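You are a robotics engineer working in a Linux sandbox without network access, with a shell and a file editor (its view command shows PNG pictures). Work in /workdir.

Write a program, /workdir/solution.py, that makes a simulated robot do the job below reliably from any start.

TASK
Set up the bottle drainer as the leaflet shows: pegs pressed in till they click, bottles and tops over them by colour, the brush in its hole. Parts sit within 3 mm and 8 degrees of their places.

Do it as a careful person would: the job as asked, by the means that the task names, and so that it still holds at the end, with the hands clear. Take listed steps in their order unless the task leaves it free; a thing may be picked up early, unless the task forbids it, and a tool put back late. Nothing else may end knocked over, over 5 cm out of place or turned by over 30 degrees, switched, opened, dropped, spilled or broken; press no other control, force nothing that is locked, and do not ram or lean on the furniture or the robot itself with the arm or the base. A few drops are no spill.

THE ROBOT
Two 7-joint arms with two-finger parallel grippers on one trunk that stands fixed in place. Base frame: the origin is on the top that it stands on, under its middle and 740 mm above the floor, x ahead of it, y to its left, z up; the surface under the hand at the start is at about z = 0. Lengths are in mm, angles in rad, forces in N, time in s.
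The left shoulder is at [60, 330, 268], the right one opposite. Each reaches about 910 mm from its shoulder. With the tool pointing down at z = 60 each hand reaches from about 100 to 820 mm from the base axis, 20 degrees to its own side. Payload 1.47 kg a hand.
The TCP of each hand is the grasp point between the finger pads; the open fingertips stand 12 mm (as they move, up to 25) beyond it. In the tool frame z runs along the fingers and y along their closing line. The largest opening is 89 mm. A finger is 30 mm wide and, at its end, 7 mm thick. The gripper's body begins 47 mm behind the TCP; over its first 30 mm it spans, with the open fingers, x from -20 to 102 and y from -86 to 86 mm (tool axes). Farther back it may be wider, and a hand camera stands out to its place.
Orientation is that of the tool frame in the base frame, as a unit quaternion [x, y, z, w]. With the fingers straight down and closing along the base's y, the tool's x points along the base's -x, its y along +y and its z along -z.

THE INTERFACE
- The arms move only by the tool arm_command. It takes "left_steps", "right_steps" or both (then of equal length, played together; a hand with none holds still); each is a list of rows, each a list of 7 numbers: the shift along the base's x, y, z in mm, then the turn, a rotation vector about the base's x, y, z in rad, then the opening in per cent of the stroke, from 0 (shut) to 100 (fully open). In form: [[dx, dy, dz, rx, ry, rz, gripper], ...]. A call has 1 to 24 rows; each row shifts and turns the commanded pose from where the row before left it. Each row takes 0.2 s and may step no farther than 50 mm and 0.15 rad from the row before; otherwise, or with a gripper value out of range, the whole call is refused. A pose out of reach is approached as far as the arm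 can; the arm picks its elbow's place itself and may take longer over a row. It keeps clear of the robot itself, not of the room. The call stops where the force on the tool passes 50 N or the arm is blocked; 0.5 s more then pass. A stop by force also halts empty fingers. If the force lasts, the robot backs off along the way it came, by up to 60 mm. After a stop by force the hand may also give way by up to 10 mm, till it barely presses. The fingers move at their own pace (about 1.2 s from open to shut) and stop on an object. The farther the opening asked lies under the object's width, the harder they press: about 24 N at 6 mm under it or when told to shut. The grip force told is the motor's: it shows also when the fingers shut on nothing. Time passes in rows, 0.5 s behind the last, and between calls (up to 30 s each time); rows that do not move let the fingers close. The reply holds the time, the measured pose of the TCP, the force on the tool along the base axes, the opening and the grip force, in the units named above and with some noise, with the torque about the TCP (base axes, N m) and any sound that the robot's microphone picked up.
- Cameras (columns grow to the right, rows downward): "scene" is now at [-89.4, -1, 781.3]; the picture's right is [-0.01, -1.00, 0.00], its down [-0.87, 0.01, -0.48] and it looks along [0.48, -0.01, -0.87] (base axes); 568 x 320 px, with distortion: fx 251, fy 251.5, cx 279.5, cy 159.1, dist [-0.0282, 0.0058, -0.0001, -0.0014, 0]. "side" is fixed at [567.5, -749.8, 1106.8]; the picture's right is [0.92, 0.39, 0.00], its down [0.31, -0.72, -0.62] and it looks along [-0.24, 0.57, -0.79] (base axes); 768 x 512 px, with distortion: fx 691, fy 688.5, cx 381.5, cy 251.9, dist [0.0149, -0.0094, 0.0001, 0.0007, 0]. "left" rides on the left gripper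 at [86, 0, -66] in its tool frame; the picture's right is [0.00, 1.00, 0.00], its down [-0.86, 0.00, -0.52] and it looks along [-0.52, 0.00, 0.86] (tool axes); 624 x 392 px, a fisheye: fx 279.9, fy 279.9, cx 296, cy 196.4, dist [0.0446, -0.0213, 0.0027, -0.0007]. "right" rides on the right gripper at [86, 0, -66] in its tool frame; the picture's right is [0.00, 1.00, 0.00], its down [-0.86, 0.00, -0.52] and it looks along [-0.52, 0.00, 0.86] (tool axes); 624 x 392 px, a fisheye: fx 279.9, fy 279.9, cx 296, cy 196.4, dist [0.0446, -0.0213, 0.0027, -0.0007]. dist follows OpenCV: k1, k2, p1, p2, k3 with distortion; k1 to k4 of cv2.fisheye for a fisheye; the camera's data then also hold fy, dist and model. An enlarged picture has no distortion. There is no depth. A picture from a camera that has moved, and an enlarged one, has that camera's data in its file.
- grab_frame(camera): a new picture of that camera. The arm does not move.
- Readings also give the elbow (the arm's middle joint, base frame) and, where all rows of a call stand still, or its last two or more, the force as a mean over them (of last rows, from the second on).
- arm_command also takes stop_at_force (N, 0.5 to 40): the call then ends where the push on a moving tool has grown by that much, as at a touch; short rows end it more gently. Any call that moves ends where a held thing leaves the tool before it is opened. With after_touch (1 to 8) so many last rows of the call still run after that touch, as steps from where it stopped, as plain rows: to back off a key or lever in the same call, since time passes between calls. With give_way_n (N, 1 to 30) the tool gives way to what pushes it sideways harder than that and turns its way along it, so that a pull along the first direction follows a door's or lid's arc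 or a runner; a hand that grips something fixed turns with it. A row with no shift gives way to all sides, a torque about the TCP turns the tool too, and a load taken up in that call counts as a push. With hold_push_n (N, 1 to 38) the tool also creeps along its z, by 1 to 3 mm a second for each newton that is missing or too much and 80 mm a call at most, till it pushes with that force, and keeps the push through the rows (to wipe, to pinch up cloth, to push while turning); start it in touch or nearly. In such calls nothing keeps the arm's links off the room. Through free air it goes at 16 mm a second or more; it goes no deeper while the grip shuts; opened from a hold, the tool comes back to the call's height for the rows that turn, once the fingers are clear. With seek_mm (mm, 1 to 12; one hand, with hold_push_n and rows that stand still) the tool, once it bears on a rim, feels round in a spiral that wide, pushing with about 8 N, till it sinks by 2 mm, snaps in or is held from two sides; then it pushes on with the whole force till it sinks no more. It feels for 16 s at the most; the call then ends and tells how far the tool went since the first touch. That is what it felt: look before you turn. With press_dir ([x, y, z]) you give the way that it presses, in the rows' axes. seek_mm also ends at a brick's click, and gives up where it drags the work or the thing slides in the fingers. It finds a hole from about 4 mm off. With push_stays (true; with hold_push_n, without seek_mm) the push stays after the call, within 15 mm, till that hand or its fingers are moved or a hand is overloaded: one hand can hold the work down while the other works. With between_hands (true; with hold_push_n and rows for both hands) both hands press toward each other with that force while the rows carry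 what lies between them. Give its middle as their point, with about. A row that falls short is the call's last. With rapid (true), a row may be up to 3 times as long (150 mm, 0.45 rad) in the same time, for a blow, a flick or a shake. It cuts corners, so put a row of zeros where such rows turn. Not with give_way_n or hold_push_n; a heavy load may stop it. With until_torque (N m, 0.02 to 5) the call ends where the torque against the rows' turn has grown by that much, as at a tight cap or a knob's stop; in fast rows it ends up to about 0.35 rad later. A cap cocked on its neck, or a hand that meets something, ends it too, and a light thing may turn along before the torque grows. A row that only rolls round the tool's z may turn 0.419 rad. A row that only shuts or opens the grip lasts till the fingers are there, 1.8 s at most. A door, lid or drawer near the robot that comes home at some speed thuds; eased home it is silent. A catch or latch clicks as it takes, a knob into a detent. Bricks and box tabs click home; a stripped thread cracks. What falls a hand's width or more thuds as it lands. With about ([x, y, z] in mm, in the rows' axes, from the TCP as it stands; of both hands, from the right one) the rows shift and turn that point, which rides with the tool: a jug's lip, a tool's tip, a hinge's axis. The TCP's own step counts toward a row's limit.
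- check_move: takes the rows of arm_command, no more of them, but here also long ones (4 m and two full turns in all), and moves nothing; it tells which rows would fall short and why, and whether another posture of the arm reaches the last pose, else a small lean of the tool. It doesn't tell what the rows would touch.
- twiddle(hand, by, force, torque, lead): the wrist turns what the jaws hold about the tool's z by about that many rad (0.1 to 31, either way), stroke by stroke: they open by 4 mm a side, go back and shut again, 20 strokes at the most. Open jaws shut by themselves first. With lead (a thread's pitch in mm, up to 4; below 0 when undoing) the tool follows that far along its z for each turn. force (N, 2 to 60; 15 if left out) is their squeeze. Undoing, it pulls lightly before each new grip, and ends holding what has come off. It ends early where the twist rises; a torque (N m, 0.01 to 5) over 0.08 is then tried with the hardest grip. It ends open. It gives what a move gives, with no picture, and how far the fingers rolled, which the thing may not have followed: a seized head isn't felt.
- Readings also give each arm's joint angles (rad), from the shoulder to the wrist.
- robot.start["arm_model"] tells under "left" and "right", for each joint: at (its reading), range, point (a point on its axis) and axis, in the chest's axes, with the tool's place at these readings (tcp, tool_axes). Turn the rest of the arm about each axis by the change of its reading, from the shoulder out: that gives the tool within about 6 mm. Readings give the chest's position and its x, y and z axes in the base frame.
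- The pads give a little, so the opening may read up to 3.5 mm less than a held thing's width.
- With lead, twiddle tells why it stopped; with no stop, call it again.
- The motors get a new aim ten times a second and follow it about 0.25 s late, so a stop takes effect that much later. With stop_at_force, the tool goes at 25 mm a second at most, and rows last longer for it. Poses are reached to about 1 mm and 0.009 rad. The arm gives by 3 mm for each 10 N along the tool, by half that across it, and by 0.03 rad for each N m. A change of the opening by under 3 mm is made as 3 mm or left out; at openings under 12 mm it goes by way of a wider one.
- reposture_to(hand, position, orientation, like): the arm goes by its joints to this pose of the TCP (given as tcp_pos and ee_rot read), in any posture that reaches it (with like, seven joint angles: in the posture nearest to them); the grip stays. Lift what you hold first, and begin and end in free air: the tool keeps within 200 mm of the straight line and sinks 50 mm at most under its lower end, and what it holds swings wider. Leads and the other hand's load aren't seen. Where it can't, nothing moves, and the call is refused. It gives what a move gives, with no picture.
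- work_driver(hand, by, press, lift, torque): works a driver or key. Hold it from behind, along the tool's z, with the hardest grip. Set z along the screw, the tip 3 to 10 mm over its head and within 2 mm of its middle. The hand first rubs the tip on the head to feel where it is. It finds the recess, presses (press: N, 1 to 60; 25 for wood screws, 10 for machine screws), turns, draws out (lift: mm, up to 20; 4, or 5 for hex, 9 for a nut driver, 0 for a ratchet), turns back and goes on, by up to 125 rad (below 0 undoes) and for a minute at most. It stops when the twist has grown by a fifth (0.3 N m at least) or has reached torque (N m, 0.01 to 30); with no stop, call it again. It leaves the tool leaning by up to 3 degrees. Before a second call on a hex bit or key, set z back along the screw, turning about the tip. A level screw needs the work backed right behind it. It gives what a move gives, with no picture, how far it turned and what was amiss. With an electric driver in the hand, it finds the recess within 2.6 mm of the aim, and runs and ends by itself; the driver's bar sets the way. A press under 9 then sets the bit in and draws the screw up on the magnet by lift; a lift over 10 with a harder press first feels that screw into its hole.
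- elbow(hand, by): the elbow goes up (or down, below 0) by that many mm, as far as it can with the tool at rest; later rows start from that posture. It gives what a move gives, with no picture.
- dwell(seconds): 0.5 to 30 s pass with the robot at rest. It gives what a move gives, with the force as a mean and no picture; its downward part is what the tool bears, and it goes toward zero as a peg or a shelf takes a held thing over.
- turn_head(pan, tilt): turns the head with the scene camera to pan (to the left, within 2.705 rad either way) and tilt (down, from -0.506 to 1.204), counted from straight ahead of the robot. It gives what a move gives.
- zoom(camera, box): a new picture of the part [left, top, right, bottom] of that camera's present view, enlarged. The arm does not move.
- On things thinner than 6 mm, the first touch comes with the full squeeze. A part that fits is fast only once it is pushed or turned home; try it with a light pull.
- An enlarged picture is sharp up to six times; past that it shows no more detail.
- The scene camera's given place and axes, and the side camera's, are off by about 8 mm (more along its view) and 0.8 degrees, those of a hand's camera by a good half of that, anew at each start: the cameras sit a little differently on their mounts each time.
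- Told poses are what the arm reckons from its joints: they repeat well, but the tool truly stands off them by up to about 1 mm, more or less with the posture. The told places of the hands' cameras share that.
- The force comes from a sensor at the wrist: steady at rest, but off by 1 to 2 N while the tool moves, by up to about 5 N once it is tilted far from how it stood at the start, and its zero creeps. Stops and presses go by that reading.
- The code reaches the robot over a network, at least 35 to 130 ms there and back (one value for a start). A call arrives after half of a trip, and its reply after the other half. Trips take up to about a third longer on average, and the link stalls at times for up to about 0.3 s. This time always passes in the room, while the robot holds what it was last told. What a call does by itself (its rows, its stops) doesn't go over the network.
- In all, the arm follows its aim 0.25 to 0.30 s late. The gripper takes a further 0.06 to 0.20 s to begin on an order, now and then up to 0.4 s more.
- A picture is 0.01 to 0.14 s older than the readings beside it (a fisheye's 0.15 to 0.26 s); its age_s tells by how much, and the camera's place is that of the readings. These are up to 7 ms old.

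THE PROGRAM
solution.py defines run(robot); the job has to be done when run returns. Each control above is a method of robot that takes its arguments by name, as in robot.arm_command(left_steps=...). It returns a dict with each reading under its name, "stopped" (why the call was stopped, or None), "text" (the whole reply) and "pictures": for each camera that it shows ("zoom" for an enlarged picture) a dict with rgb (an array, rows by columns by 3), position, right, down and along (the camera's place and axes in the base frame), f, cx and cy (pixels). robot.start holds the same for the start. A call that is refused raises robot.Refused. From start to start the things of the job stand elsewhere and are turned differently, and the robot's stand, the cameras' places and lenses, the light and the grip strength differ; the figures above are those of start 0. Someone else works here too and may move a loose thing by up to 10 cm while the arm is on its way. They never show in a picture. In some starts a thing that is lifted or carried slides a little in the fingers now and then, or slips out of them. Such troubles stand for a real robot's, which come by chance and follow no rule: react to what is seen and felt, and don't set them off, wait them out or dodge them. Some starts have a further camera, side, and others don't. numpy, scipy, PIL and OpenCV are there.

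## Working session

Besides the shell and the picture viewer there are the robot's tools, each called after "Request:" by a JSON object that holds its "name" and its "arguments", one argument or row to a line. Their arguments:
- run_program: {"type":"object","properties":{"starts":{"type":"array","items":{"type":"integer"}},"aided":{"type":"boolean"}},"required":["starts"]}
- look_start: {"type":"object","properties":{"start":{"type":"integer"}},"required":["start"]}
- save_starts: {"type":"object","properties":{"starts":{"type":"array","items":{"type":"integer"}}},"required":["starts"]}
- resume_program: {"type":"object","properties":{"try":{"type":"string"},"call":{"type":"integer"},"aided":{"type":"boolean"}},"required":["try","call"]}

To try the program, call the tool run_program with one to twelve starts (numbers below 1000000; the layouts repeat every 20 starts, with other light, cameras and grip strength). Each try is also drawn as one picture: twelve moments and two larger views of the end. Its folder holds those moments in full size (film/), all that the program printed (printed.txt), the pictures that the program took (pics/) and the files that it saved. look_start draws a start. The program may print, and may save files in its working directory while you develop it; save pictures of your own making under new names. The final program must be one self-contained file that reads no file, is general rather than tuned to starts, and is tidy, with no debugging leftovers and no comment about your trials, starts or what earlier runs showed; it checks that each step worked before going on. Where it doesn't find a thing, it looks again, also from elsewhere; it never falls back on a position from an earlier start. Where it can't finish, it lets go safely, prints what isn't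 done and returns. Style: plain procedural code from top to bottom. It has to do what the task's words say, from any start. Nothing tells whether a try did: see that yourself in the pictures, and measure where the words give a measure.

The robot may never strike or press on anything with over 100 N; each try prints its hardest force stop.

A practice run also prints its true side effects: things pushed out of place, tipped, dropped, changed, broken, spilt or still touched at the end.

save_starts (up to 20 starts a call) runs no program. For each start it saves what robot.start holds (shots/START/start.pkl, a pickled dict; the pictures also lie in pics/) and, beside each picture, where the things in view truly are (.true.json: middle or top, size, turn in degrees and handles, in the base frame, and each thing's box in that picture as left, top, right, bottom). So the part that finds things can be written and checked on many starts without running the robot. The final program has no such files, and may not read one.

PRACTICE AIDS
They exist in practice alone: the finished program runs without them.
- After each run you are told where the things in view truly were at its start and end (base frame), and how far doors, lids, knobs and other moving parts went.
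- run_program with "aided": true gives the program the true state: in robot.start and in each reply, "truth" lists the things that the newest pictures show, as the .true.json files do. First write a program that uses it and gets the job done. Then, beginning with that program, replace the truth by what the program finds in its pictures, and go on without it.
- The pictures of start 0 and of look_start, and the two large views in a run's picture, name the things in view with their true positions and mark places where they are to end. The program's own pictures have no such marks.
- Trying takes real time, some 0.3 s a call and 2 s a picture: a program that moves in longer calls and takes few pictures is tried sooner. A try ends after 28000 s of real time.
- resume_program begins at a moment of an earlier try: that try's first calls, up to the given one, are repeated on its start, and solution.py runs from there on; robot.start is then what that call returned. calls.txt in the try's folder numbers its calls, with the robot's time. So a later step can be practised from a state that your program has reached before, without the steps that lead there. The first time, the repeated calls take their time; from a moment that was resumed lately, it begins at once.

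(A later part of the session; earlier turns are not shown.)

```bash
cd /workdir && cat src/f_plan.py
```

```text
# ---------------------------------------------------------------- room to move in

MAP_ORIGIN, MAP_SIZE = np.array([-400, -1100]), (2200, 1400)
HOVER = 125.0                                                       # how low a hand or its load stays between jobs
MARGINS = {1.0: 3.0, 2.5: 1.5, 5.0: 0.7, 10.0: 0.25, 20.0: 0.0}     # room beside the hand, and what it costs


def corner():
    """The table stands in a corner of the room: how far ahead and to the right the hands may go."""
    return JOB["leaflet"]["foot"] + [190, -770, 0] if "leaflet" in JOB else np.array([650.0, -650, 0])


def off_walls(points, tcp, axes):
    """The place nearest to tcp at which the tool's points are clear of the walls."""
    beyond = points @ axes.T + tcp - corner()
    return tcp - [max(beyond[:, 0].max(), 0), min(beyond[:, 1].min(), 0), 0]


def height_map(margin, without=None, fixtures=True):
    """The height of what stands at each millimetre of the table, every thing widened by margin."""
    shapes = []
    if fixtures:
        shapes += [(400, [shoulder(hand)], 66) for hand in HANDS] + [(800, [np.zeros(3)], 45)]
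        shapes += [(800, [corner(), corner() + wall], 30) for wall in ([-1200, 0, 0], [0, 2200, 0])]
    for part in parts_about():
        if part is not without:
            shapes += [(centre[2] + radius * norm(part["axis"][:2]) + 3 * abs(part["axis"][2]) + margin / 2,
                        [centre], radius)
                       for centre, radius in zip(*beads(part, 4))]
    if "base" in JOB:
        shapes.append((BASE_TOP, on_plate(JOB["base"], CORNERS["base"]), 0))
    if "tray" in JOB:
        rim = on_plate(JOB["tray"], CORNERS["tray"] * [0.98, 0.986, 1])
        shapes += [(TRAY_FLOOR, rim, 0)] + [(12, side, 2) for side in zip(rim, np.roll(rim, 1, 0))]
        shapes += [(hole[2], [on_plate(JOB["tray"], hole)], hole[3] + 6) for hole in HOLES["tray"]]
    if "leaflet" in JOB:
        corners = on_plate(JOB["leaflet"], CORNERS["leaflet"])
        for share in np.linspace(0, 1, 20):
            line = corners[:2] + share * (corners[:1:-1] - corners[:2])
            shapes.append((line[0, 2] + 10, [*line, *(corners[2:] + [60, 0, 0])], 12))
    heights = np.zeros(MAP_SIZE, np.float32)
    for height, corners, radius in sorted(shapes, key=lambda shape: shape[0]):
        around = np.array([heading(angle) for angle in np.arange(24) * np.pi / 12]) * (radius + margin - 0.4)
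        outline = ((np.array(corners)[:, None] + around)[..., :2] - MAP_ORIGIN).reshape(-1, 2)
        cv2.fillConvexPoly(heights, cv2.convexHull(np.round(8 * outline).astype(np.int32)), float(height), shift=3)
    return heights


def height_maps(without=None):
    return {margin: height_map(margin, without) for margin in MARGINS}


@functools.lru_cache
def gripper_points(width):
    """Points all over the gripper, in the tool's frame; those on the fingers lie closest together."""
    points = []
    for index, (low, high) in enumerate(gripper_boxes(width)):
        counts = np.ceil((high - low) / (2.5 if index < 6 else 11)).astype(int) + 1
        grid = np.stack(np.meshgrid(*map(np.linspace, low, high, counts)), -1).reshape(-1, 3)
        points.append(grid[np.any((grid == low) | (grid == high), axis=1)])
    return np.vstack(points)


def load_points(hand):
    """Points on a gripper and on what it holds, in the tool's frame."""
    held = ARMS[hand]["held"]
    return np.vstack([gripper_points(round(opening(hand)))] + ([bounds(held, 0)] if held else []))


def map_at(image, places):
    cells = np.clip(np.round(places[..., :2] - MAP_ORIGIN).astype(int), 0, np.array(MAP_SIZE[::-1]) - 1)
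    return image[cells[..., 1], cells[..., 0]]


def depth_in(heights, points, tcp, axes):
    """How far the tool has to rise from a pose for its points to be clear of a height map."""
    places = points @ axes.T + tcp
    return (map_at(heights, places) - places[:, 2]).max()


def cramp(maps, points, tcp, axes):
    """The cost of a pose for want of room."""
    cost = np.inf
    for margin, heights in maps.items():
        if depth_in(heights, points, tcp, axes) > 0.4:
            break
        cost = MARGINS[margin]
    return cost


def hover_over(points, tcp, axes, level):
    """The place straight above tcp at which the lowest of the tool's points is at level."""
    return np.array([*tcp[:2], max(level - (points @ axes[2]).min(), tcp[2])])


# ---------------------------------------------------------------- getting about

PARKED = np.array([-0.14, -1.02, -0.47, 2.23, -0.41, 1.86, -2.42])      # with the elbow behind the shoulder
SHARES = np.linspace(0, 1, 13)


def any_posture(hand, tcp, axes, rise=0.0):
    """Joint angles, at rise above a pose, from which the arm gets down to it; or None."""
    if norm(tcp - 270 * axes[:, 2] - shoulder(hand)) > 720:
        return None
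    for swing in (0, 0.7, -0.7, 1.4, -1.4):
        q = posture(hand, tcp, axes, swing)
        q = None if q is None else inverse(hand, tcp + rise * UP, axes, q)
        if q is not None and np.all(forward(hand, q)[2][3, 1:] > [corner()[1] + 50, 300]):
            return q
    return None


def swing_to(hand, q):
    """The poses that the tool passes as the joints go evenly to q."""
    return [forward(hand, joints(hand) + share * (q - joints(hand)))[:2] for share in SHARES]


def way_to(hand, tcp, axes, q):
    """Poses from the present one to a goal: straight if it is near, else as the joints would swing."""
    start, start_axes = tool_pose(hand)
    near = norm((tcp - start)[:2]) < 220 and abs(q - joints(hand))[[4, 6]].max() < 1.5
    swung = [(start, start_axes)] * len(SHARES) if near else swing_to(hand, q)
    ends = [(start - swung[0][0], turn_between(swung[0][1], start_axes)),
            (tcp - swung[-1][0], turn_between(swung[-1][1], axes))]
    return [(place + (1 - share) * ends[0][0] + share * ends[1][0],
             turn((1 - share) * ends[0][1] + share * ends[1][1]) @ spin) for share, (place, spin) in zip(SHARES, swung)]


def travel(hand, tcp, axes, q, below=None):
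    """Go up, across and down to a pose, in a posture from which the place below it can be reached."""
    park(other(hand))
    start, points, heights = tool_pose(hand)[0], load_points(hand), height_map(25, fixtures=False)
    way = [(off_walls(points, place, spin), spin) for place, spin in way_to(hand, tcp, axes, q)]
    if not ARMS[hand]["held"] and norm((tcp - start)[:2]) > 100:
        heights = np.maximum(heights, length("brush") + TRAY_FLOOR)
    level = max(start[2], tcp[2], *(place[2] + depth_in(heights, points, place, spin) + 20 for place, spin in way))
    way = [(np.array([*place[:2], level]), spin) for place, spin in way]
    poses, onward = way[:1] + way + way[-1:] + [(tcp, axes)], [] if below is None else [(below, axes)]
    if level < 460 and in_reach(hand, poses + onward):
        ARMS[hand]["parked"] = False
        rows = rows_through(hand, poses, 30 if ARMS[hand]["held"] else 45) + rest_rows(hand, 2)
        if not command(hand, rows) or norm(tool_pose(hand)[0] - tcp) > 20:
            raise Trouble(f"the {hand} arm was stopped on its way")
        return
    if "no clear posture" in verdict(hand, [(tcp, axes)] + onward):
        raise Trouble(f"the {hand} arm does not reach there")
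    high = np.array([*tcp[:2], max(tcp[2], 230 + norm(points[points[:, 2] > 0]).max())])
    move(hand, np.array([*start[:2], max(high[2], start[2])]))
    raised = inverse(hand, high, axes, q)
    q = q if raised is None else raised
    if any(norm(off_walls(points, *pose) - pose[0]) > 10 for pose in swing_to(hand, q)):
        raise Trouble(f"the {hand} arm has no room to swing round")
    ARMS[hand]["parked"] = False
    reposture(hand, high, axes, q)
    if not (in_reach(hand, [(tcp, axes)] + onward) and move(hand, tcp, axes)):
        raise Trouble(f"the {hand} arm cannot get down there")


def forearm_clear(hand, drop):
    """Whether the elbow stays well up, and the forearm clear of all things, if the tool goes down by drop."""
    elbow, wrist = forward(hand, joints(hand))[2][3:5]
    line = np.linspace(elbow - (drop / 2 + 50) * UP, wrist - (drop + 50) * UP, 30)
    return line[0, 2] > 220 and np.all(map_at(height_map(60, fixtures=False), line) < line[:, 2])


def raise_elbow(hand, below):
    """Raise the elbow if the arm would otherwise come too low as the tool goes down to a place."""
    tcp, axes = tool_pose(hand)
    if not forearm_clear(hand, tcp[2] - below[2]):
        ARMS[hand]["still"] = False
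        take_reply(hand, order("elbow", hand=hand, by=250))
        if not (forearm_clear(hand, tcp[2] - below[2]) and in_reach(hand, [(below, axes)])):
            raise Trouble(f"the {hand} forearm has no room there")


def park(hand):
    """Fold an arm back to its own side, out of the other's way and of the scene camera's view."""
    if ARMS[hand]["parked"]:
        return
    x, y, z = tool_pose(hand)[0]
    move(hand, np.array([x, y, max(z, 320)]), step=45)
    if x > 420:
        move(hand, np.array([400, y, max(z, 320)]), step=45)
    for _ in range(4):
        try:
            reposture(hand, np.array([150.0, SIDE[hand] * 540, 380]), tool_axes(-SIDE[hand] * 1.9), PARKED)
            ARMS[hand]["parked"] = True
            return
        except Trouble:
            move(hand, (tool_pose(hand)[0] + [400, SIDE[hand] * 400, 420]) / 2, step=45)
    raise Trouble(f"the {hand} arm does not fold back")


# ---------------------------------------------------------------- choosing grasps

YAWS = np.arange(24) * np.pi / 12
HOLD_LOW = {"long peg": 45, "short peg": 17.5, "bottle": 66, "top": 5, "brush": 108}    # fingertips over the foot
HOLD_LYING = {"long peg": range(50, 92, 8), "short peg": np.arange(22, 37, 1.5), "bottle": range(60, 100, 10),
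              "top": range(9, 22, 3), "brush": range(120, 146, 8)}                      # their low corner from it


def end_on(held):
    """Whether a part is held by its two ends."""
    return abs(held["axis"][1]) > 0.5


def finger_corners(width):
    return np.array([[-15, 0, fingertip(width)], [15, 0, fingertip(width)]])


def pinch(held):
    """The opening at which the pads meet a part that lies between them, and the length along which they do."""
    if end_on(held):
        return length(held["kind"]), 8.0
    heights = np.arange(0, length(held["kind"]), 0.5)
    line, radii = held["foot"] + heights[:, None] * held["axis"], radius_at(held["kind"], heights)
    radii = radii[(abs(line[:, 0]) < 15) & (abs(line[:, 2] - fingertip(2 * radii) + 20) < 20)]
    return (2 * radii.max(), 0.5 * np.sum(radii > radii.max() - 0.3)) if len(radii) else (0.0, 0.0)


def standing_holds(kind):
    """Ways to have a standing part between the fingers, as (cost, the part in the tool's frame)."""
    width = 2 * PROFILES[kind][:, 1].max()
    for tilt in (0, 0.25, -0.25, 0.5, -0.5, 0.75, 1.0):
        axis, pad = tool_axes(0, tilt)[2], np.array([-9 * np.clip(2 * tilt, -1, 1), 0, fingertip(width) - 6])
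        height = HOLD_LOW[kind] + ((pad - finger_corners(width)) @ axis).max()
        yield 1.5 * abs(tilt), dict(kind=kind, foot=pad - height * axis, axis=axis)


def lying_holds(kind, upright):
    """The same for a lying part; with upright, only those with which it can be stood up."""
    axis, level, spot = resting_poses(kind, True)[0]
    part, width = dict(kind=kind, foot=level * UP - spot * axis, axis=axis), 2 * PROFILES[kind][:, 1].max()
    if upright:
        ways = itertools.product((-0.66, -0.52, -0.4, 0.7, 0.84, 0.98, 1.12), (np.pi,), HOLD_LYING[kind], (0,))
    else:
        ways = itertools.product((1e-6, 0.35, -0.35, 0.7, -0.7), (0, np.pi), length(kind) * np.linspace(-0.6, 1.6, 45),
                                 (0, 3))
    for tilt, yaw, along, shallow in ways:
        axes, place = tool_axes(yaw + np.pi * (tilt < 0), tilt), part["foot"] + along * axis
        place[2] = max(0.8, place[2] - 12) + shallow
        tcp = place - axes @ [-15 * np.sign(tilt), 0, fingertip(width)]
        yield 0.7 * abs(tilt) * (not upright) + 0.2 * shallow, dict(seen_from(part, tcp, axes), up=axes[2])
    if kind == "short peg" and not upright:
        ways = [(0, aside) for aside in range(-12, 13, 3)] + [(0.4, -12), (0.7, -13), (-0.4, 12), (-0.7, 13)]
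        for (tilt, aside), yaw in itertools.product(ways, (np.pi / 2, -np.pi / 2)):
            axes = tool_axes(yaw, tilt)
            corners = finger_corners(length(kind)) @ axes.T
            tcp = middle_of(part) - axes @ [aside, 0, fingertip(length(kind)) - 6]
            tcp[2] = 0.8 - corners[:, 2].min()
            yield 1 + abs(tilt) + 0.06 * abs(aside), dict(seen_from(part, tcp, axes), up=axes[2])


@functools.lru_cache
def grasps(kind, standing, upright):
    """The sound ways to take a part, as (cost, the part in the tool's frame with the opening to use), best first."""
    found = []
    for cost, held in standing_holds(kind) if standing else lying_holds(kind, upright):
        (span, touch), (centres, radii) = pinch(held), beads(held, 1.5)
        if touch >= (7 if upright else 4) and (end_on(held) or min(gripper_gap(centres, span + 1) - radii) > -0.1):
            for gap, price in ((5, 0),) if standing else ((4.5, 0), (2.5, 0.3), (1.5, 1.2)):
                found.append((cost + price + 0.15 * max(11 - touch, 0), dict(held, span=span, open=span + 2 * gap)))
    return sorted(found, key=lambda grasp: grasp[0])


def frame(first, second):
    third = unit(np.cross(first, second))
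    return np.column_stack([first, np.cross(third, first), third])


def line_up(held, goal, axes):
    """The tool's pose that puts a held part at a goal, turned as little as may be from axes."""
    axes = turn_onto(axes @ held["axis"], goal["axis"]) @ axes
    return goal["foot"] - axes @ held["foot"], axes


def placings(held, goal):
    """Poses of the tool at which a held part is at a goal, or as near above it as the fingers allow."""
    if stands(goal):
        own = frame(held["axis"], np.array([0.0, 1.0, 0.0])).T
        options = [frame(goal["axis"], heading(yaw)) @ own for yaw in YAWS]
    else:
        options = [frame(goal["axis"], UP) @ frame(held["axis"], held["up"]).T]
    tip = (finger_corners(held["span"]) @ options[0][2]).min() - (options[0] @ held["foot"])[2] + goal["foot"][2]
    short = floor_height(middle_of(goal)) + 0.6 - tip
    in_hole, elsewhere = (8.5, 5) if held.get("lifted") else (7.5, 2)
    if short > (in_hole if goal["colour"] == "peg" and stands(goal) else elsewhere):
        return []
    return [(goal["foot"] - axes @ held["foot"] + max(short, 0) * UP, axes) for axes in options]


def easiest(hand, poses, maps, points, level, most=np.inf):
    """The roomiest and least twisted of some poses that the arm reaches, as (cost, tcp, axes, hover, joints)."""
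    rated = []
    for tcp, axes in poses if most > 0 else []:
        cost = cramp(maps, points, tcp, axes)
        if cost < most:
            twist = np.arccos(np.clip(np.cross(UP, axes[:, 1]) @ heading(bearing(hand, tcp)), -1, 1))
            wrist = tcp - 270 * axes[:, 2]
            others = norm((np.array([tcp, wrist]) - shoulder(other(hand)))[:, :2]).min()
            strain = (norm((wrist - shoulder(hand))[:2]) / 250 - 1.55) ** 4 + max(230 - others, 0) / 15
            bother = 0.2 * (np.sum(tool_pose(hand)[1] * axes) < 2.98) + 0.15 * ARMS[hand]["parked"]
            rated.append((cost + 0.06 * twist ** 2 + strain + bother, tcp, axes))
    for cost, tcp, axes in sorted(rated, key=lambda option: option[0]):
        if cost < most and not any(hand == arm and norm(tcp - place) + 30 * norm(axes - spin).sum() < radius
                                   for arm, place, spin, radius in JOB["barred"]):
            hover = hover_over(points, tcp, axes, level)
            q = any_posture(hand, tcp, axes, hover[2] - tcp[2])
            if q is not None:
                return cost, tcp, axes, hover, q
    return None


def best_plan(part, goal, maps):
    """The easiest way to bring a part to a goal with one hand, or None."""
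    level, best = max(HOVER, beads(part)[0][:, 2].max() + 30), dict(cost=np.inf)
    for (cost, held), hand in itertools.product(grasps(part["kind"], stands(part), stands(goal)), HANDS):
        points = gripper_points(round(held["open"]))
        pick = easiest(hand, placings(held, part), maps, points, level, best["cost"] - cost)
        place = pick and easiest(hand, placings(held, goal), maps, points, HOVER, best["cost"] - cost - pick[0])
        if place:
            best = dict(cost=cost + pick[0] + place[0], hand=hand, held=held, pick=pick[1:], place=place[1:])
    return best if "hand" in best else None


def touch_plan(poses, maps):
    """The easiest of some poses for shut fingertips, as (hand, tcp, axes, hover, joints), or None."""
    options = [(easiest(hand, poses, maps, gripper_points(0), HOVER + 20, 4), hand) for hand in HANDS]
    options = sorted((pose[0], hand, pose[1:]) for pose, hand in options if pose)
    return (options[0][1], *options[0][2]) if options else None


def pushers(part):
    """Poses of the shut fingertips on all sides of a lying part, and the direction in which each would push."""
    tip = box_corners([0, 0, fingertip(0)], [15, 7, 0])
    shapes = [(0, 0, 4), (0, 0, 9.3), (0, -0.25, 4), (0, -0.25, 9.3), (0, 0.25, 2), (0.7, 0, 2), (-0.7, 0, 2)]
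    asides, found = length(part["kind"]) * np.linspace(-0.7, 0.7, 13), []
    for yaw, (tilt, lean, level) in itertools.product(YAWS, shapes):
        axes, way = turn(lean * heading(yaw)) @ tool_axes(yaw, tilt), heading(yaw + np.pi / 2)
        tcp = middle_of(part) - fingertip(0) * axes[:, 2] - (length(part["kind"]) / 2 + 16) * way
        tcp[2] = floor_height(middle_of(part)) + level - (tip @ axes[2]).min()
        found += [(tcp + aside * heading(yaw), axes, way) for aside in asides]
    return [np.array(column) for column in zip(*found)]


def pushes(part):
    """Pushes that bring a lying part out of a tight spot, as (tcp, axes, shift), those that gain most room first.

    All are played through at once: the part gives way to the fingertips and to what stands about.
    """
    free = height_map(0.4, part) < floor_height(middle_of(part)) + 2
    room = cv2.GaussianBlur(cv2.distanceTransform(free.astype(np.uint8), cv2.DIST_L2, 0), (0, 0), 1)
    outward, heights = np.dstack([*np.gradient(room)[::-1], 0 * room]), height_map(2, part)
    (tcps, axes, ways), (centres, radii), size = pushers(part), beads(part, 5), length(part["kind"])
    low, high = np.array([-15, -7, fingertip(0) - 15]), np.array([15, 7, fingertip(0)])
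    tips = gripper_points(0)[gripper_points(0)[:, 2] > fingertip(0) - 12][::7] @ axes.transpose(0, 2, 1)
    every, centres = np.arange(len(tcps)), np.tile(centres, (len(tcps), 1, 1))
    gone, stuck, gains, shifts = np.zeros((4, len(tcps)))
    for _ in range(int(size / 3) + 32):
        tcps = tcps + 1.5 * ways
        for finger in (True, False) * 3:
            local = (centres - tcps[:, None]) @ axes
            apart = (local - np.clip(local, low, high)) @ axes.transpose(0, 2, 1)
            depths = radii - (norm(apart) if finger else map_at(room, centres))
            bead, arms = depths.argmax(1), centres - centres.mean(1, keepdims=True)
            normal = unit((apart if finger else map_at(outward, centres))[every, bead] * [1, 1, 0])
            lever = np.cross(arms[every, bead], normal) / (0.3 * size) ** 2
            amount = np.maximum(depths.max(1), 0) / (1 + (0.3 * size * lever[:, 2]) ** 2)
            centres = centres + amount[:, None, None] * (normal[:, None] + np.cross(lever[:, None], arms))
        gone += 1.5 * ((gone > 0) | ((norm(apart) - radii).min(1) < 4.5))
        blocked = (map_at(heights, tips + tcps[:, None]) > tips[..., 2] + tcps[:, 2:]).any(1)
        stuck += (gone > 0) & (blocked | (amount > 0.4))
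        gain = np.minimum(map_at(room, centres) - radii, 12) @ radii ** 3 / np.sum(radii ** 3) - 0.08 * gone
        better = (stuck == 0) & (gone > 9) & (gain > gains)
        gains[better], shifts[better] = gain[better], gone[better]
    starts = tcps - (gone - 1.5)[:, None] * ways
    return [(starts[i], axes[i], shifts[i] * ways[i]) for i in np.argsort(-gains)[:200] if gains[i] > 0]


def push_plan(part):
    """The best push that a hand has room for, as (shift, hand, tcp, axes, hover, joints), or None."""
    maps, without = height_maps(), height_maps(part)
    for tcp, axes, shift in pushes(part):
        poses = [(tcp, spin) for spin in (axes, axes * [-1, -1, 1])
                 if spin[2, 0] > -0.1 and cramp(without, gripper_points(0), tcp + shift, spin) < np.inf]
        plan = touch_plan(poses, maps)
        if plan:
            return shift, *plan
    return None


def laid(part, spot, yaw, slant=0.0):
    """A part as it would rest with its middle over a spot, standing or lying as it does now."""
    axis, level, height = resting_poses(part["kind"], not stands(part), slant)[0]
    axis, half = turn([0, 0, yaw]) @ axis, length(part["kind"]) / 2
    middle = np.array([*spot[:2], floor_height(spot) + level + (half - height) * axis[2]])
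    return dict(part, foot=middle - half * axis, axis=axis)


def stations(part):
    """Clear places, on the peg tray or near a part, at which it could be put down for another grasp."""
    if stands(part) and part["kind"] in SUNK:
        return
    tray, spots = JOB.get("tray"), [middle_of(part) + 60 * heading(angle) for angle in YAWS[::6]] + [middle_of(part)]
    if tray:
        free = list(on_plate(tray, [(55, 60, 0), (-55, 60, 0), (28, -35, 0), (-28, -35, 0), (0, -35, 0)]))
        spots = free + spots if part["kind"] in SUNK else spots + free
    heights = height_map(PROFILES[part["kind"]][:, 1].max() + 6, part)
    for spot, yaw in itertools.product(spots, YAWS[:1] if stands(part) else YAWS[::2]):
        station = laid(part, spot, yaw + azimuth((tray or part)["axis"]))
        if map_at(heights, beads(station)[0]).max() <= min(floor_height(spot), TRAY_FLOOR):
            yield station


def direct_plan(part, slot, maps):
    """The easiest way to bring a part to its seat, or None.

    A lying top is more than a quarter turn from upright: it is first set aslant on its rim, and rights itself.
    """
    if stands(part) or part["kind"] != "top":
        return best_plan(part, seated(slot), maps)
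    station = laid(part, middle_of(part), azimuth(part["axis"]), 2.6)
    plan = best_plan(part, station, maps)
    return plan and dict(plan, station=station)


def relay_plan(part, slot, maps):
    """The easiest way to put a part down at a station from which there is a direct way on, or None."""
    best = None
    for index, station in enumerate(stations(part) if best_plan(part, part, maps) else []):
        if best and best["onward"] < 1.5 + index / 12:
            break
        onward = direct_plan(station, slot, maps)
        plan = onward and (not best or onward["cost"] < best["onward"]) and best_plan(part, station, maps)
        if plan:
            best = dict(plan, onward=onward["cost"], station=station)
    return best
```

```bash
cd /workdir && cat src/d_fit.py src/e_find.py
```

```text
# ---------------------------------------------------------------- fitting outlines to edges

def tones(pic):
    """Brightness, red over green and green over blue, all as logarithms."""
    if "tones" not in pic:
        smooth = cv2.GaussianBlur(pic["rgb"].astype(np.float32), (0, 0), 1.0)
        pic["tones"] = np.log(smooth + 8) @ np.array([[0.3, 1, 0], [0.5, -1, 1], [0.2, 0, -1]], np.float32)
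    return pic["tones"]


def edge_map(pic, blur=0):
    """Edges as vectors at twice the angle of their normal; a clear edge has a length of about one."""
    if ("edges", blur) not in pic:
        image = tones(pic) * np.array([1, 3, 2], np.float32)
        image[..., 1:] = cv2.GaussianBlur(image[..., 1:], (0, 0), 0.8)
        gx, gy = cv2.Scharr(image, -1, 1, 0) / 32, cv2.Scharr(image, -1, 0, 1) / 32
        field = np.dstack([(gx * gx - gy * gy).sum(2), 2 * (gx * gy).sum(2)])
        field = cv2.GaussianBlur(field, (0, 0), 0.6)
        strength = norm(field)
        floor = 4 * np.median(strength) + 5e-5
        field /= (cv2.dilate(strength, np.ones((7, 7), np.uint8)) + floor)[..., None]
        if blur:
            field = cv2.GaussianBlur(field, (0, 0), blur) * np.hypot(1, blur / 1.2)
        pic["edges", blur] = field.astype(np.float32)
    return pic["edges", blur]


def edge_response(pic, points, across, places, blur=0):
    """How well edges that face along `across` at points are met at each point's row of places."""
    normal = unit(project(pic, points + across) - project(pic, points))
    doubled = np.c_[normal[:, 0] ** 2 - normal[:, 1] ** 2, 2 * normal[:, 0] * normal[:, 1]]
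    return np.einsum("ijk,ik->ij", sample(pic, edge_map(pic, blur), places), doubled)


def part_outline(part, eye):
    """Points of a part's silhouette as seen from eye, and the silhouette's direction at each."""
    kind, foot, axis = part["kind"], part["foot"], part["axis"]
    profile = PROFILES[kind]
    rise = (eye - foot) @ axis
    front = unit(eye - foot - rise * axis + 1e-6)
    side, distance = np.cross(axis, front), (eye - foot) @ front
    run = np.diff(profile, axis=0)
    limits = (run[:, 0] * profile[1:, 1] - run[:, 1] * (profile[1:, 0] - rise)) / (run[:, 0] * distance + 1e-6)
    rows = []
    for start, step, limit, onward in zip(profile, run, limits, [*limits[1:], limits[-1]]):
        count = round(np.hypot(*step) / 2.5)
        if abs(limit) < 1:
            rows += [(*(start + step * (i + 0.5) / count), way * np.arccos(limit), *step, 0)
                     for i in range(count) for way in (-1, 1)]
        low, high = np.sort(np.arccos(np.clip([limit, onward], -1, 1)))
        count = round((high - low) * (start + step)[1] / 2)
        rows += [(*(start + step), way * (low + (high - low) * (i + 0.5) / count), 0, 0, 1)
                 for i in range(count) for way in (-1, 1)]
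    height, radius, angle, climb, widen, circle = np.array(rows).T[..., None]
    outward = np.cos(angle) * front + np.sin(angle) * side
    points = foot + height * axis + radius * outward
    ahead = points[:, None] + unit(eye - points)[:, None] * np.geomspace(1.5, 60, 14)[:, None] - foot
    level = ahead @ axis
    keep = np.all(norm(ahead - level[..., None] * axis) > radius_at(kind, level) - 0.4, axis=1)
    if stands(part) and not part.get("lifted"):
        keep &= height[:, 0] > SUNK.get(kind, -1)
    if kind == "brush":
        keep &= height[:, 0] < BRISTLES
    return points[keep], (climb * axis + widen * outward + circle * np.cross(axis, outward))[keep]


def plate_outline(plate):
    """Points of a plate's edges and holes, and the outline's direction at each."""
    corners, points, directions = CORNERS[plate["kind"]], [], []
    for start, end in zip(corners, np.roll(corners, -1, 0)):
        shares = np.linspace(0.08, 0.92, int(norm(end - start) / 8))
        points += [start + share * (end - start) for share in shares]
        directions += [unit(end - start)] * len(shares)
    for hole, angle in itertools.product(HOLES[plate["kind"]], np.arange(16) * np.pi / 8):
        points.append(hole[:3] + hole[3] * heading(angle))
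        directions.append(heading(angle + np.pi / 2))
    return on_plate(plate, points), np.array(directions) @ plate_axes(plate).T


def unhidden(pic, points, thing):
    """Which points of a thing a picture shows past the fingers and the other parts."""
    keep, sight = in_view(pic, points), unit(pic["position"] - points)
    others = parts_about()
    if "tool" in pic:
        tcp, axes = pic["tool"]
        local, back = (points - tcp) @ axes, sight @ axes
        travel = np.maximum((np.array([-13, 0, 13]) - local[:, :1]) / np.maximum(back[:, :1], 0.01), 0)
        keep &= gripper_gap(local[:, None] + travel[..., None] * back[:, None], pic["width"]).min(1) > 1
        if pic["held"] and not thing.get("lifted"):
            others = others + [carried(pic["held"], tcp, axes)]
    for part in others:
        if part["kind"] == thing["kind"] and norm(middle_of(part) - middle_of(thing)) < 12:
            continue
        centres, radii = beads(part)
        offsets = centres - points[:, None]
        along = np.einsum("ijk,ik->ij", offsets, sight)
        keep &= np.all((along < 0) | (norm(offsets) ** 2 - along ** 2 > (radii + 1) ** 2), axis=1)
    return keep


def visible_outline(pic, thing):
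    """The points of an outline that a picture shows, with the unit vectors across the outline."""
    points, directions = part_outline(thing, pic["position"]) if thing["kind"] in PROFILES else plate_outline(thing)
    keep = unhidden(pic, points, thing)
    return points[keep], unit(np.cross(points - pic["position"], directions))[keep]


def moved(thing, twist, pivot):
    spin = turn(twist[3:])
    return dict(thing, foot=pivot + spin @ (thing["foot"] - pivot) + twist[:3], axis=spin @ thing["axis"])


def settle(pics, thing, freedom, reach=6.0):
    """Fit a thing's outline to the edges in pictures.

    The rows of freedom are the twists that it may make, each as large as is plausible.
    The result's score is the share of its outline that lies on edges, in the worst picture.
    """
    pivot, amounts, fitted = middle_of(thing), np.zeros(len(freedom)), thing
    for spread in np.r_[np.geomspace(reach / 2, 0.4, 7), 0.4, 0.4]:
        matrix, pull, scores = np.eye(len(freedom)), -amounts, []
        for pic in pics:
            points, across = visible_outline(pic, fitted)
            if len(points) < 8:
                scores.append(0.0)
                continue
            pixel = norm(points - pic["position"]).mean() / pic["f"]
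            width = max(spread, 0.9 * pixel)
            offsets = np.linspace(-2.5, 2.5, 21 + 2 * int(width / pixel)) * width
            found = edge_response(pic, points, across, points[:, None] + offsets[:, None] * across[:, None])
            weights = np.maximum(found, 0) ** 3 * np.exp(-0.5 * (offsets / width) ** 2)
            gap = weights @ offsets / (weights.sum(1) + 1e-9)
            trust = weights.max(1) / (weights.max(1) + 0.05) / (4 * width ** 2)
            slope = np.c_[across, np.cross(points - pivot - (amounts @ freedom)[:3], across)] @ freedom.T
            matrix, pull = matrix + slope.T @ (slope * trust[:, None]), pull + slope.T @ (trust * gap) * 1.3
            scores.append(np.clip(found[:, abs(offsets) < 1.6 * width].max(1), 0, 0.7).mean() / 0.7)
        amounts = amounts + np.linalg.solve(matrix, pull)
        fitted = moved(thing, amounts @ freedom, pivot)
    return dict(fitted, score=min(scores))


# ---------------------------------------------------------------- finding things in pictures

PLATE_FREEDOM = np.diag([8, 8, 0, 0, 0, 0.05])


def note_wood(pic, base):
    """Take the base's colour in a picture as that camera's reference."""
    local = level_grid([0, 0], 55, 5, BASE_TOP) * [2.4, 1, 1]
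    shown = in_view(pic, on_plate(base, local))
    JOB["wood"][pic["camera"]] = np.median(sample(pic, tones(pic), on_plate(base, local))[shown], axis=0)[1:]


def hue_mask(pic, *names):
    if "hues" not in pic:
        chroma = cv2.GaussianBlur(tones(pic)[..., 1:], (0, 0), 1.0) - JOB["wood"][pic["camera"]]
        pic["hues"] = np.argmin([cv2.magnitude(chroma[..., 0] - a, chroma[..., 1] - b) for _, a, b in HUES], axis=0)
    return np.array([hue[0] in names for hue in HUES], np.float32)[pic["hues"]]


def colour_share(pic, part):
    """How much of the inside of a part's outline has the part's colours."""
    points, across = visible_outline(pic, part)
    if len(points) < 8:
        return 0.0
    heights = (points - part["foot"]) @ part["axis"]
    core = part["foot"] + np.clip(heights, 3, length(part["kind"]) - 3)[:, None] * part["axis"]
    inward = 4.5 * across * np.sign(((core - points) * across).sum(1, keepdims=True))
    names = ("peg", "teat") if part["colour"] == "peg" else (part["colour"],)
    inside, outside = sample(pic, hue_mask(pic, *names), np.stack([points + inward, points - inward]))
    if part["kind"] != "top":
        return np.mean(inside - 0.6 * outside)
    teat = sample(pic, hue_mask(pic, "teat", "peg"), core[None])[0]
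    return min(shares.mean() for shares in (inside[heights < RING], teat[heights > RING]) if len(shares))


def freedom_of(part, height):
    """The ways in which a part that is at rest may be off; height is the doubt about its level."""
    if stands(part):
        return np.diag([6, 6, height, 0.004, 0.004, 0])
    pitch = 0.15 if part["kind"] in ("top", "brush") or abs(part["axis"][2]) > 0.07 else 0.02
    return np.vstack([np.diag([6, 6, height, 0, 0, 0.3]), np.r_[0, 0, 0, pitch * np.cross(UP, part["axis"])]])


def bristles_first(pics, brush):
    """A brush whose handle has been found, turned so that its head is at the end that shows more edges."""
    ways = [brush, dict(brush, foot=brush["foot"] + BRISTLES * brush["axis"], axis=-brush["axis"])]
    heads = [way["foot"] + np.arange(BRISTLES + 5, length("brush") - 5)[:, None] * way["axis"] for way in ways]
    edges = sum((norm(sample(pic, edge_map(pic), np.array(heads))) * in_view(pic, heads)).mean(1) for pic in pics)
    return ways[int(edges[1] > 1.3 * edges[0])]


def fit_part(pics, part, doubt):
    """A resting part's pose refined in pictures; its score is zero where its colours or its level are wrong.

    A part that was seen before and whose outline is still there needn't show its colours.
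    """
    before, part = part, settle(pics, part, freedom_of(part, doubt))
    same = "score" in before and part["score"] > 0.75 and norm(middle_of(part) - middle_of(before)) < 6
    if part["score"] < 0.45 or not same and np.mean([colour_share(pic, part) for pic in pics]) < 0.35:
        return dict(part, score=0.0)
    if part["kind"] == "brush" and not (stands(part) or same):
        part = bristles_first(pics, part)
    floors = floor_height(beads(part)[0])
    levels = *floors, SEATS[part["kind"]] if floors.min() == BASE_TOP else TRAY_FLOOR
    drop = min((lowest(part) - level for level in levels), key=abs)
    if abs(drop) > 6:
        return dict(part, score=0.0)
    sight = unit(middle_of(part) - pics[0]["position"])
    ways = [dict(part, foot=part["foot"] - drop * sight / sight[2])]
    if not stands(part) and part["kind"] not in ("top", "brush"):
        ways.append(dict(part, foot=2 * middle_of(ways[0]) - ways[0]["foot"], axis=-part["axis"]))
    return max((settle(pics, way, freedom_of(way, 0.2), 4) for way in ways), key=lambda way: way["score"])


def scan(pic, thing, shifts, blur):
    """How well a thing's outline lies on edges when it is shifted by each of the shifts."""
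    points, directions = part_outline(thing, pic["position"]) if thing["kind"] in PROFILES else plate_outline(thing)
    if len(points) < 8:
        return np.zeros(len(shifts))
    some = np.linspace(0, len(points) - 1, min(len(points), 48)).astype(int)
    points, across = points[some], unit(np.cross(points - pic["position"], directions))[some]
    return edge_response(pic, points, across, points[:, None] + shifts, blur).mean(0)


def resting_poses(kind, lying, slant=0.0):
    """How a part may rest: its axis, the height of its coloured spot over the floor and over its foot.

    With a slant, one end of the lying part is propped up on something.
    """
    spot = {"top": 12, "brush": 45}.get(kind, 0.6 * length(kind))
    if not lying:
        return [(UP, spot, spot)]
    angles = np.linspace(0, 2 * np.pi, int(0.6 * length(kind)), endpoint=False)
    axes = [unit(heading(angle) + (slant - 0.55 * (kind == "top")) * UP) for angle in angles]
    level = -lowest(dict(kind=kind, foot=-spot * axes[0], axis=axes[0]))
    return [(axis, level, spot) for axis in axes]


def guesses(pic, kind, colour, middle, half, lying, slant):
    """The likeliest poses of a part around a place."""
    poses, step, tile = resting_poses(kind, lying, slant), 3 if kind in ("bottle", "top") else 2, 100 if lying else 36
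    grid = level_grid(middle, half, step, poses[0][1] + 2)
    grid[..., 2] += 0 if slant else floor_height(grid)
    mask = sample(pic, hue_mask(pic, colour), grid) * in_view(pic, grid)
    size, least = {"bottle": (11, 0.55), "top": (15, 0.25)}.get(kind, (4, 0.5))
    places = grid[cv2.blur(mask, (size, size)) > least]
    blur = round(0.6 * step * pic["f"] / norm(pic["position"] - middle), 1)
    tiles, found = np.unique(places[:, :2] // tile, axis=0, return_inverse=True)[1].ravel(), []
    for index in np.unique(tiles):
        group = places[tiles == index]
        for axis, _, spot in poses:
            part = dict(kind=kind, colour=colour, foot=group.mean(0) - spot * axis, axis=axis)
            scores = scan(pic, part, group - group.mean(0), blur)
            found += [(scores[i], dict(part, foot=group[i] - spot * axis)) for i in np.argsort(-scores)[:12]]
    best = []
    for score, part in sorted(found, key=lambda pair: -pair[0])[:400]:
        if score > 0.2 and len(best) < 8 and all(
                norm(part["foot"] - seen["foot"]) + norm(middle_of(part) - middle_of(seen)) > 20 for seen in best):
            best.append(part)
    return best


def overlap(part, other):
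    """Whether two parts would take up the same room; bottles and tops are hollow and go over pegs."""
    if part["kind"] in ("bottle", "top") and other["colour"] == "peg" and "score" not in other:
        return False
    (centres, radii), (other_centres, other_radii) = beads(part), beads(other)
    return np.any(norm(centres[:, None] - other_centres) < 0.6 * (radii[:, None] + other_radii))


def missing(sort):
    """Whether fewer parts of a sort are known than the leaflet asks for."""
    known = parts_about() + [arm["held"] for arm in ARMS.values() if arm["held"]]
    return sum(slot[:2] == sort for slot in SLOTS) > sum((part["kind"], part["colour"]) == sort for part in known)


def wanted(sort):
    return missing(sort) or any(part.get("doubtful") for part in loose_parts(sort))


def share_shown(pics, part):
    """How much of a part the pictures can show, in the worst of them."""
    return min(unhidden(pic, beads(part)[0], part).mean() * (len(visible_outline(pic, part)[0]) > 16) for pic in pics)


def credible(pics, part):
    """Whether a match is good enough; more is asked where a part is unlikely to be or has twice proved false."""
    unlikely = stands(part) and part["kind"] in SUNK and floor_height(part["foot"]) == 0
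    refuted = sum(norm(middle_of(part) - place) < 30 for place in JOB["refuted"]) > 1
    return part["score"] > (0.85 if unlikely or refuted else 0.6) and share_shown(pics, part) > 0.3


def review_parts(pics, sort):
    """Refit the loose parts of a sort that two pictures should show, and forget those that are gone."""
    for part in loose_parts(sort):
        shown = share_shown(pics, part)
        if shown > 0.5:
            forget(part)
            seen = fit_part(pics, part, 1)
            if seen["score"] > 0.6:
                JOB["loose"].append(dict(seen, doubtful=False))
            elif not part.get("doubtful") and (shown < 0.7 or any(
                    settle([pic], part, np.diag([0.3, 0.3, 0, 0, 0, 0]), 2)["score"] > 0.8 for pic in pics)):
                JOB["loose"].append(part)


def find_parts(pics, sort, middle, slants):
    """Add the best matches for a sort to the loose parts; a weak match is doubtful till another look confirms it."""
    ways = [(False, 0)] + [(True, slant) for slant in slants]
    fits = [fit_part(pics, guess, 3) for pic, way in itertools.product(pics, ways)
            for guess in guesses(pic, *sort, middle, 190, *way)]
    found = [dict(part, doubtful=part["score"] < 0.8) for part in fits if credible(pics, part)]
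    for part in loose_parts(sort):
        if part.get("doubtful"):
            forget(part)
            found.append(part)
    for part in sorted(found, key=lambda part: 0.002 * middle_of(part)[2] * (not stands(part)) - part["score"]):
        if missing(sort) and not any(overlap(part, known) for known in parts_about()):
            JOB["loose"].append(part)


def find_plate(pic, kind, middle, half):
    """The best match for the base or the peg tray around a place, by its edges and its open holes."""
    yaws = azimuth(JOB[kind]["axis"]) + np.radians(range(-60, 61, 2)) if kind in JOB else np.radians(range(0, 360, 2))
    step, holes = 2.0, HOLES[kind]
    grid = level_grid(middle, half + 180, step, holes[0, 2])
    shown = cv2.erode(in_view(pic, grid).astype(np.float32), np.ones((9, 9), np.uint8))
    flat = {"rgb": cv2.resize(sample(pic, pic["rgb"], level_grid(middle, half + 180, step / 2, holes[0, 2])),
                              grid.shape[:2], interpolation=cv2.INTER_AREA)}
    dark = np.clip(4 * (cv2.GaussianBlur(tones(flat)[..., 0], (0, 0), 3) - tones(flat)[..., 0]), -1, 1)
    field = np.dstack([edge_map(flat, 0.8), dark]) * shown[..., None]
    found = []
    for yaw in yaws:
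        plate = dict(kind=kind, foot=np.zeros(3), axis=heading(yaw))
        points, directions = (values[:-16 * len(holes)] for values in plate_outline(plate))
        pattern = np.zeros((181, 181, 3), np.float32)
        x, y = np.round(points[:, :2].T / step + 90).astype(int)
        pattern[y, x, :2] = -np.c_[directions[:, 0] ** 2 - directions[:, 1] ** 2, 2 * directions[:, :2].prod(1)]
        x, y = np.round(on_plate(plate, holes)[:, :2].T / step + 90).astype(int)
        pattern[y, x, 2] = 14
        _, score, _, (x, y) = cv2.minMaxLoc(cv2.matchTemplate(field, pattern, cv2.TM_CCORR))
        found.append((score, dict(plate, foot=grid[y + 90, x + 90] * [1, 1, 0])))
    best = [plate for _, plate in sorted(found, key=lambda pair: -pair[0])[:6]]
    return max((settle([pic], plate, PLATE_FREEDOM) for plate in best), key=lambda plate: plate["score"])


def find_leaflet(pic):
    """The leaflet, which stands ahead of the robot and faces it."""
    shifts = level_grid([0, 0], 420, 4, 0)[:, 55:-55].reshape(-1, 3)
    found = []
    for yaw in np.radians(np.arange(-105, -74, 3)):
        leaflet = dict(kind="leaflet", foot=np.array([520.0, 0, 0]), axis=heading(yaw))
        scores = scan(pic, leaflet, shifts, 1.0)
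        found.append(settle([pic], dict(leaflet, foot=leaflet["foot"] + shifts[scores.argmax()]), PLATE_FREEDOM, 10))
    return max(found, key=lambda leaflet: leaflet["score"])
```

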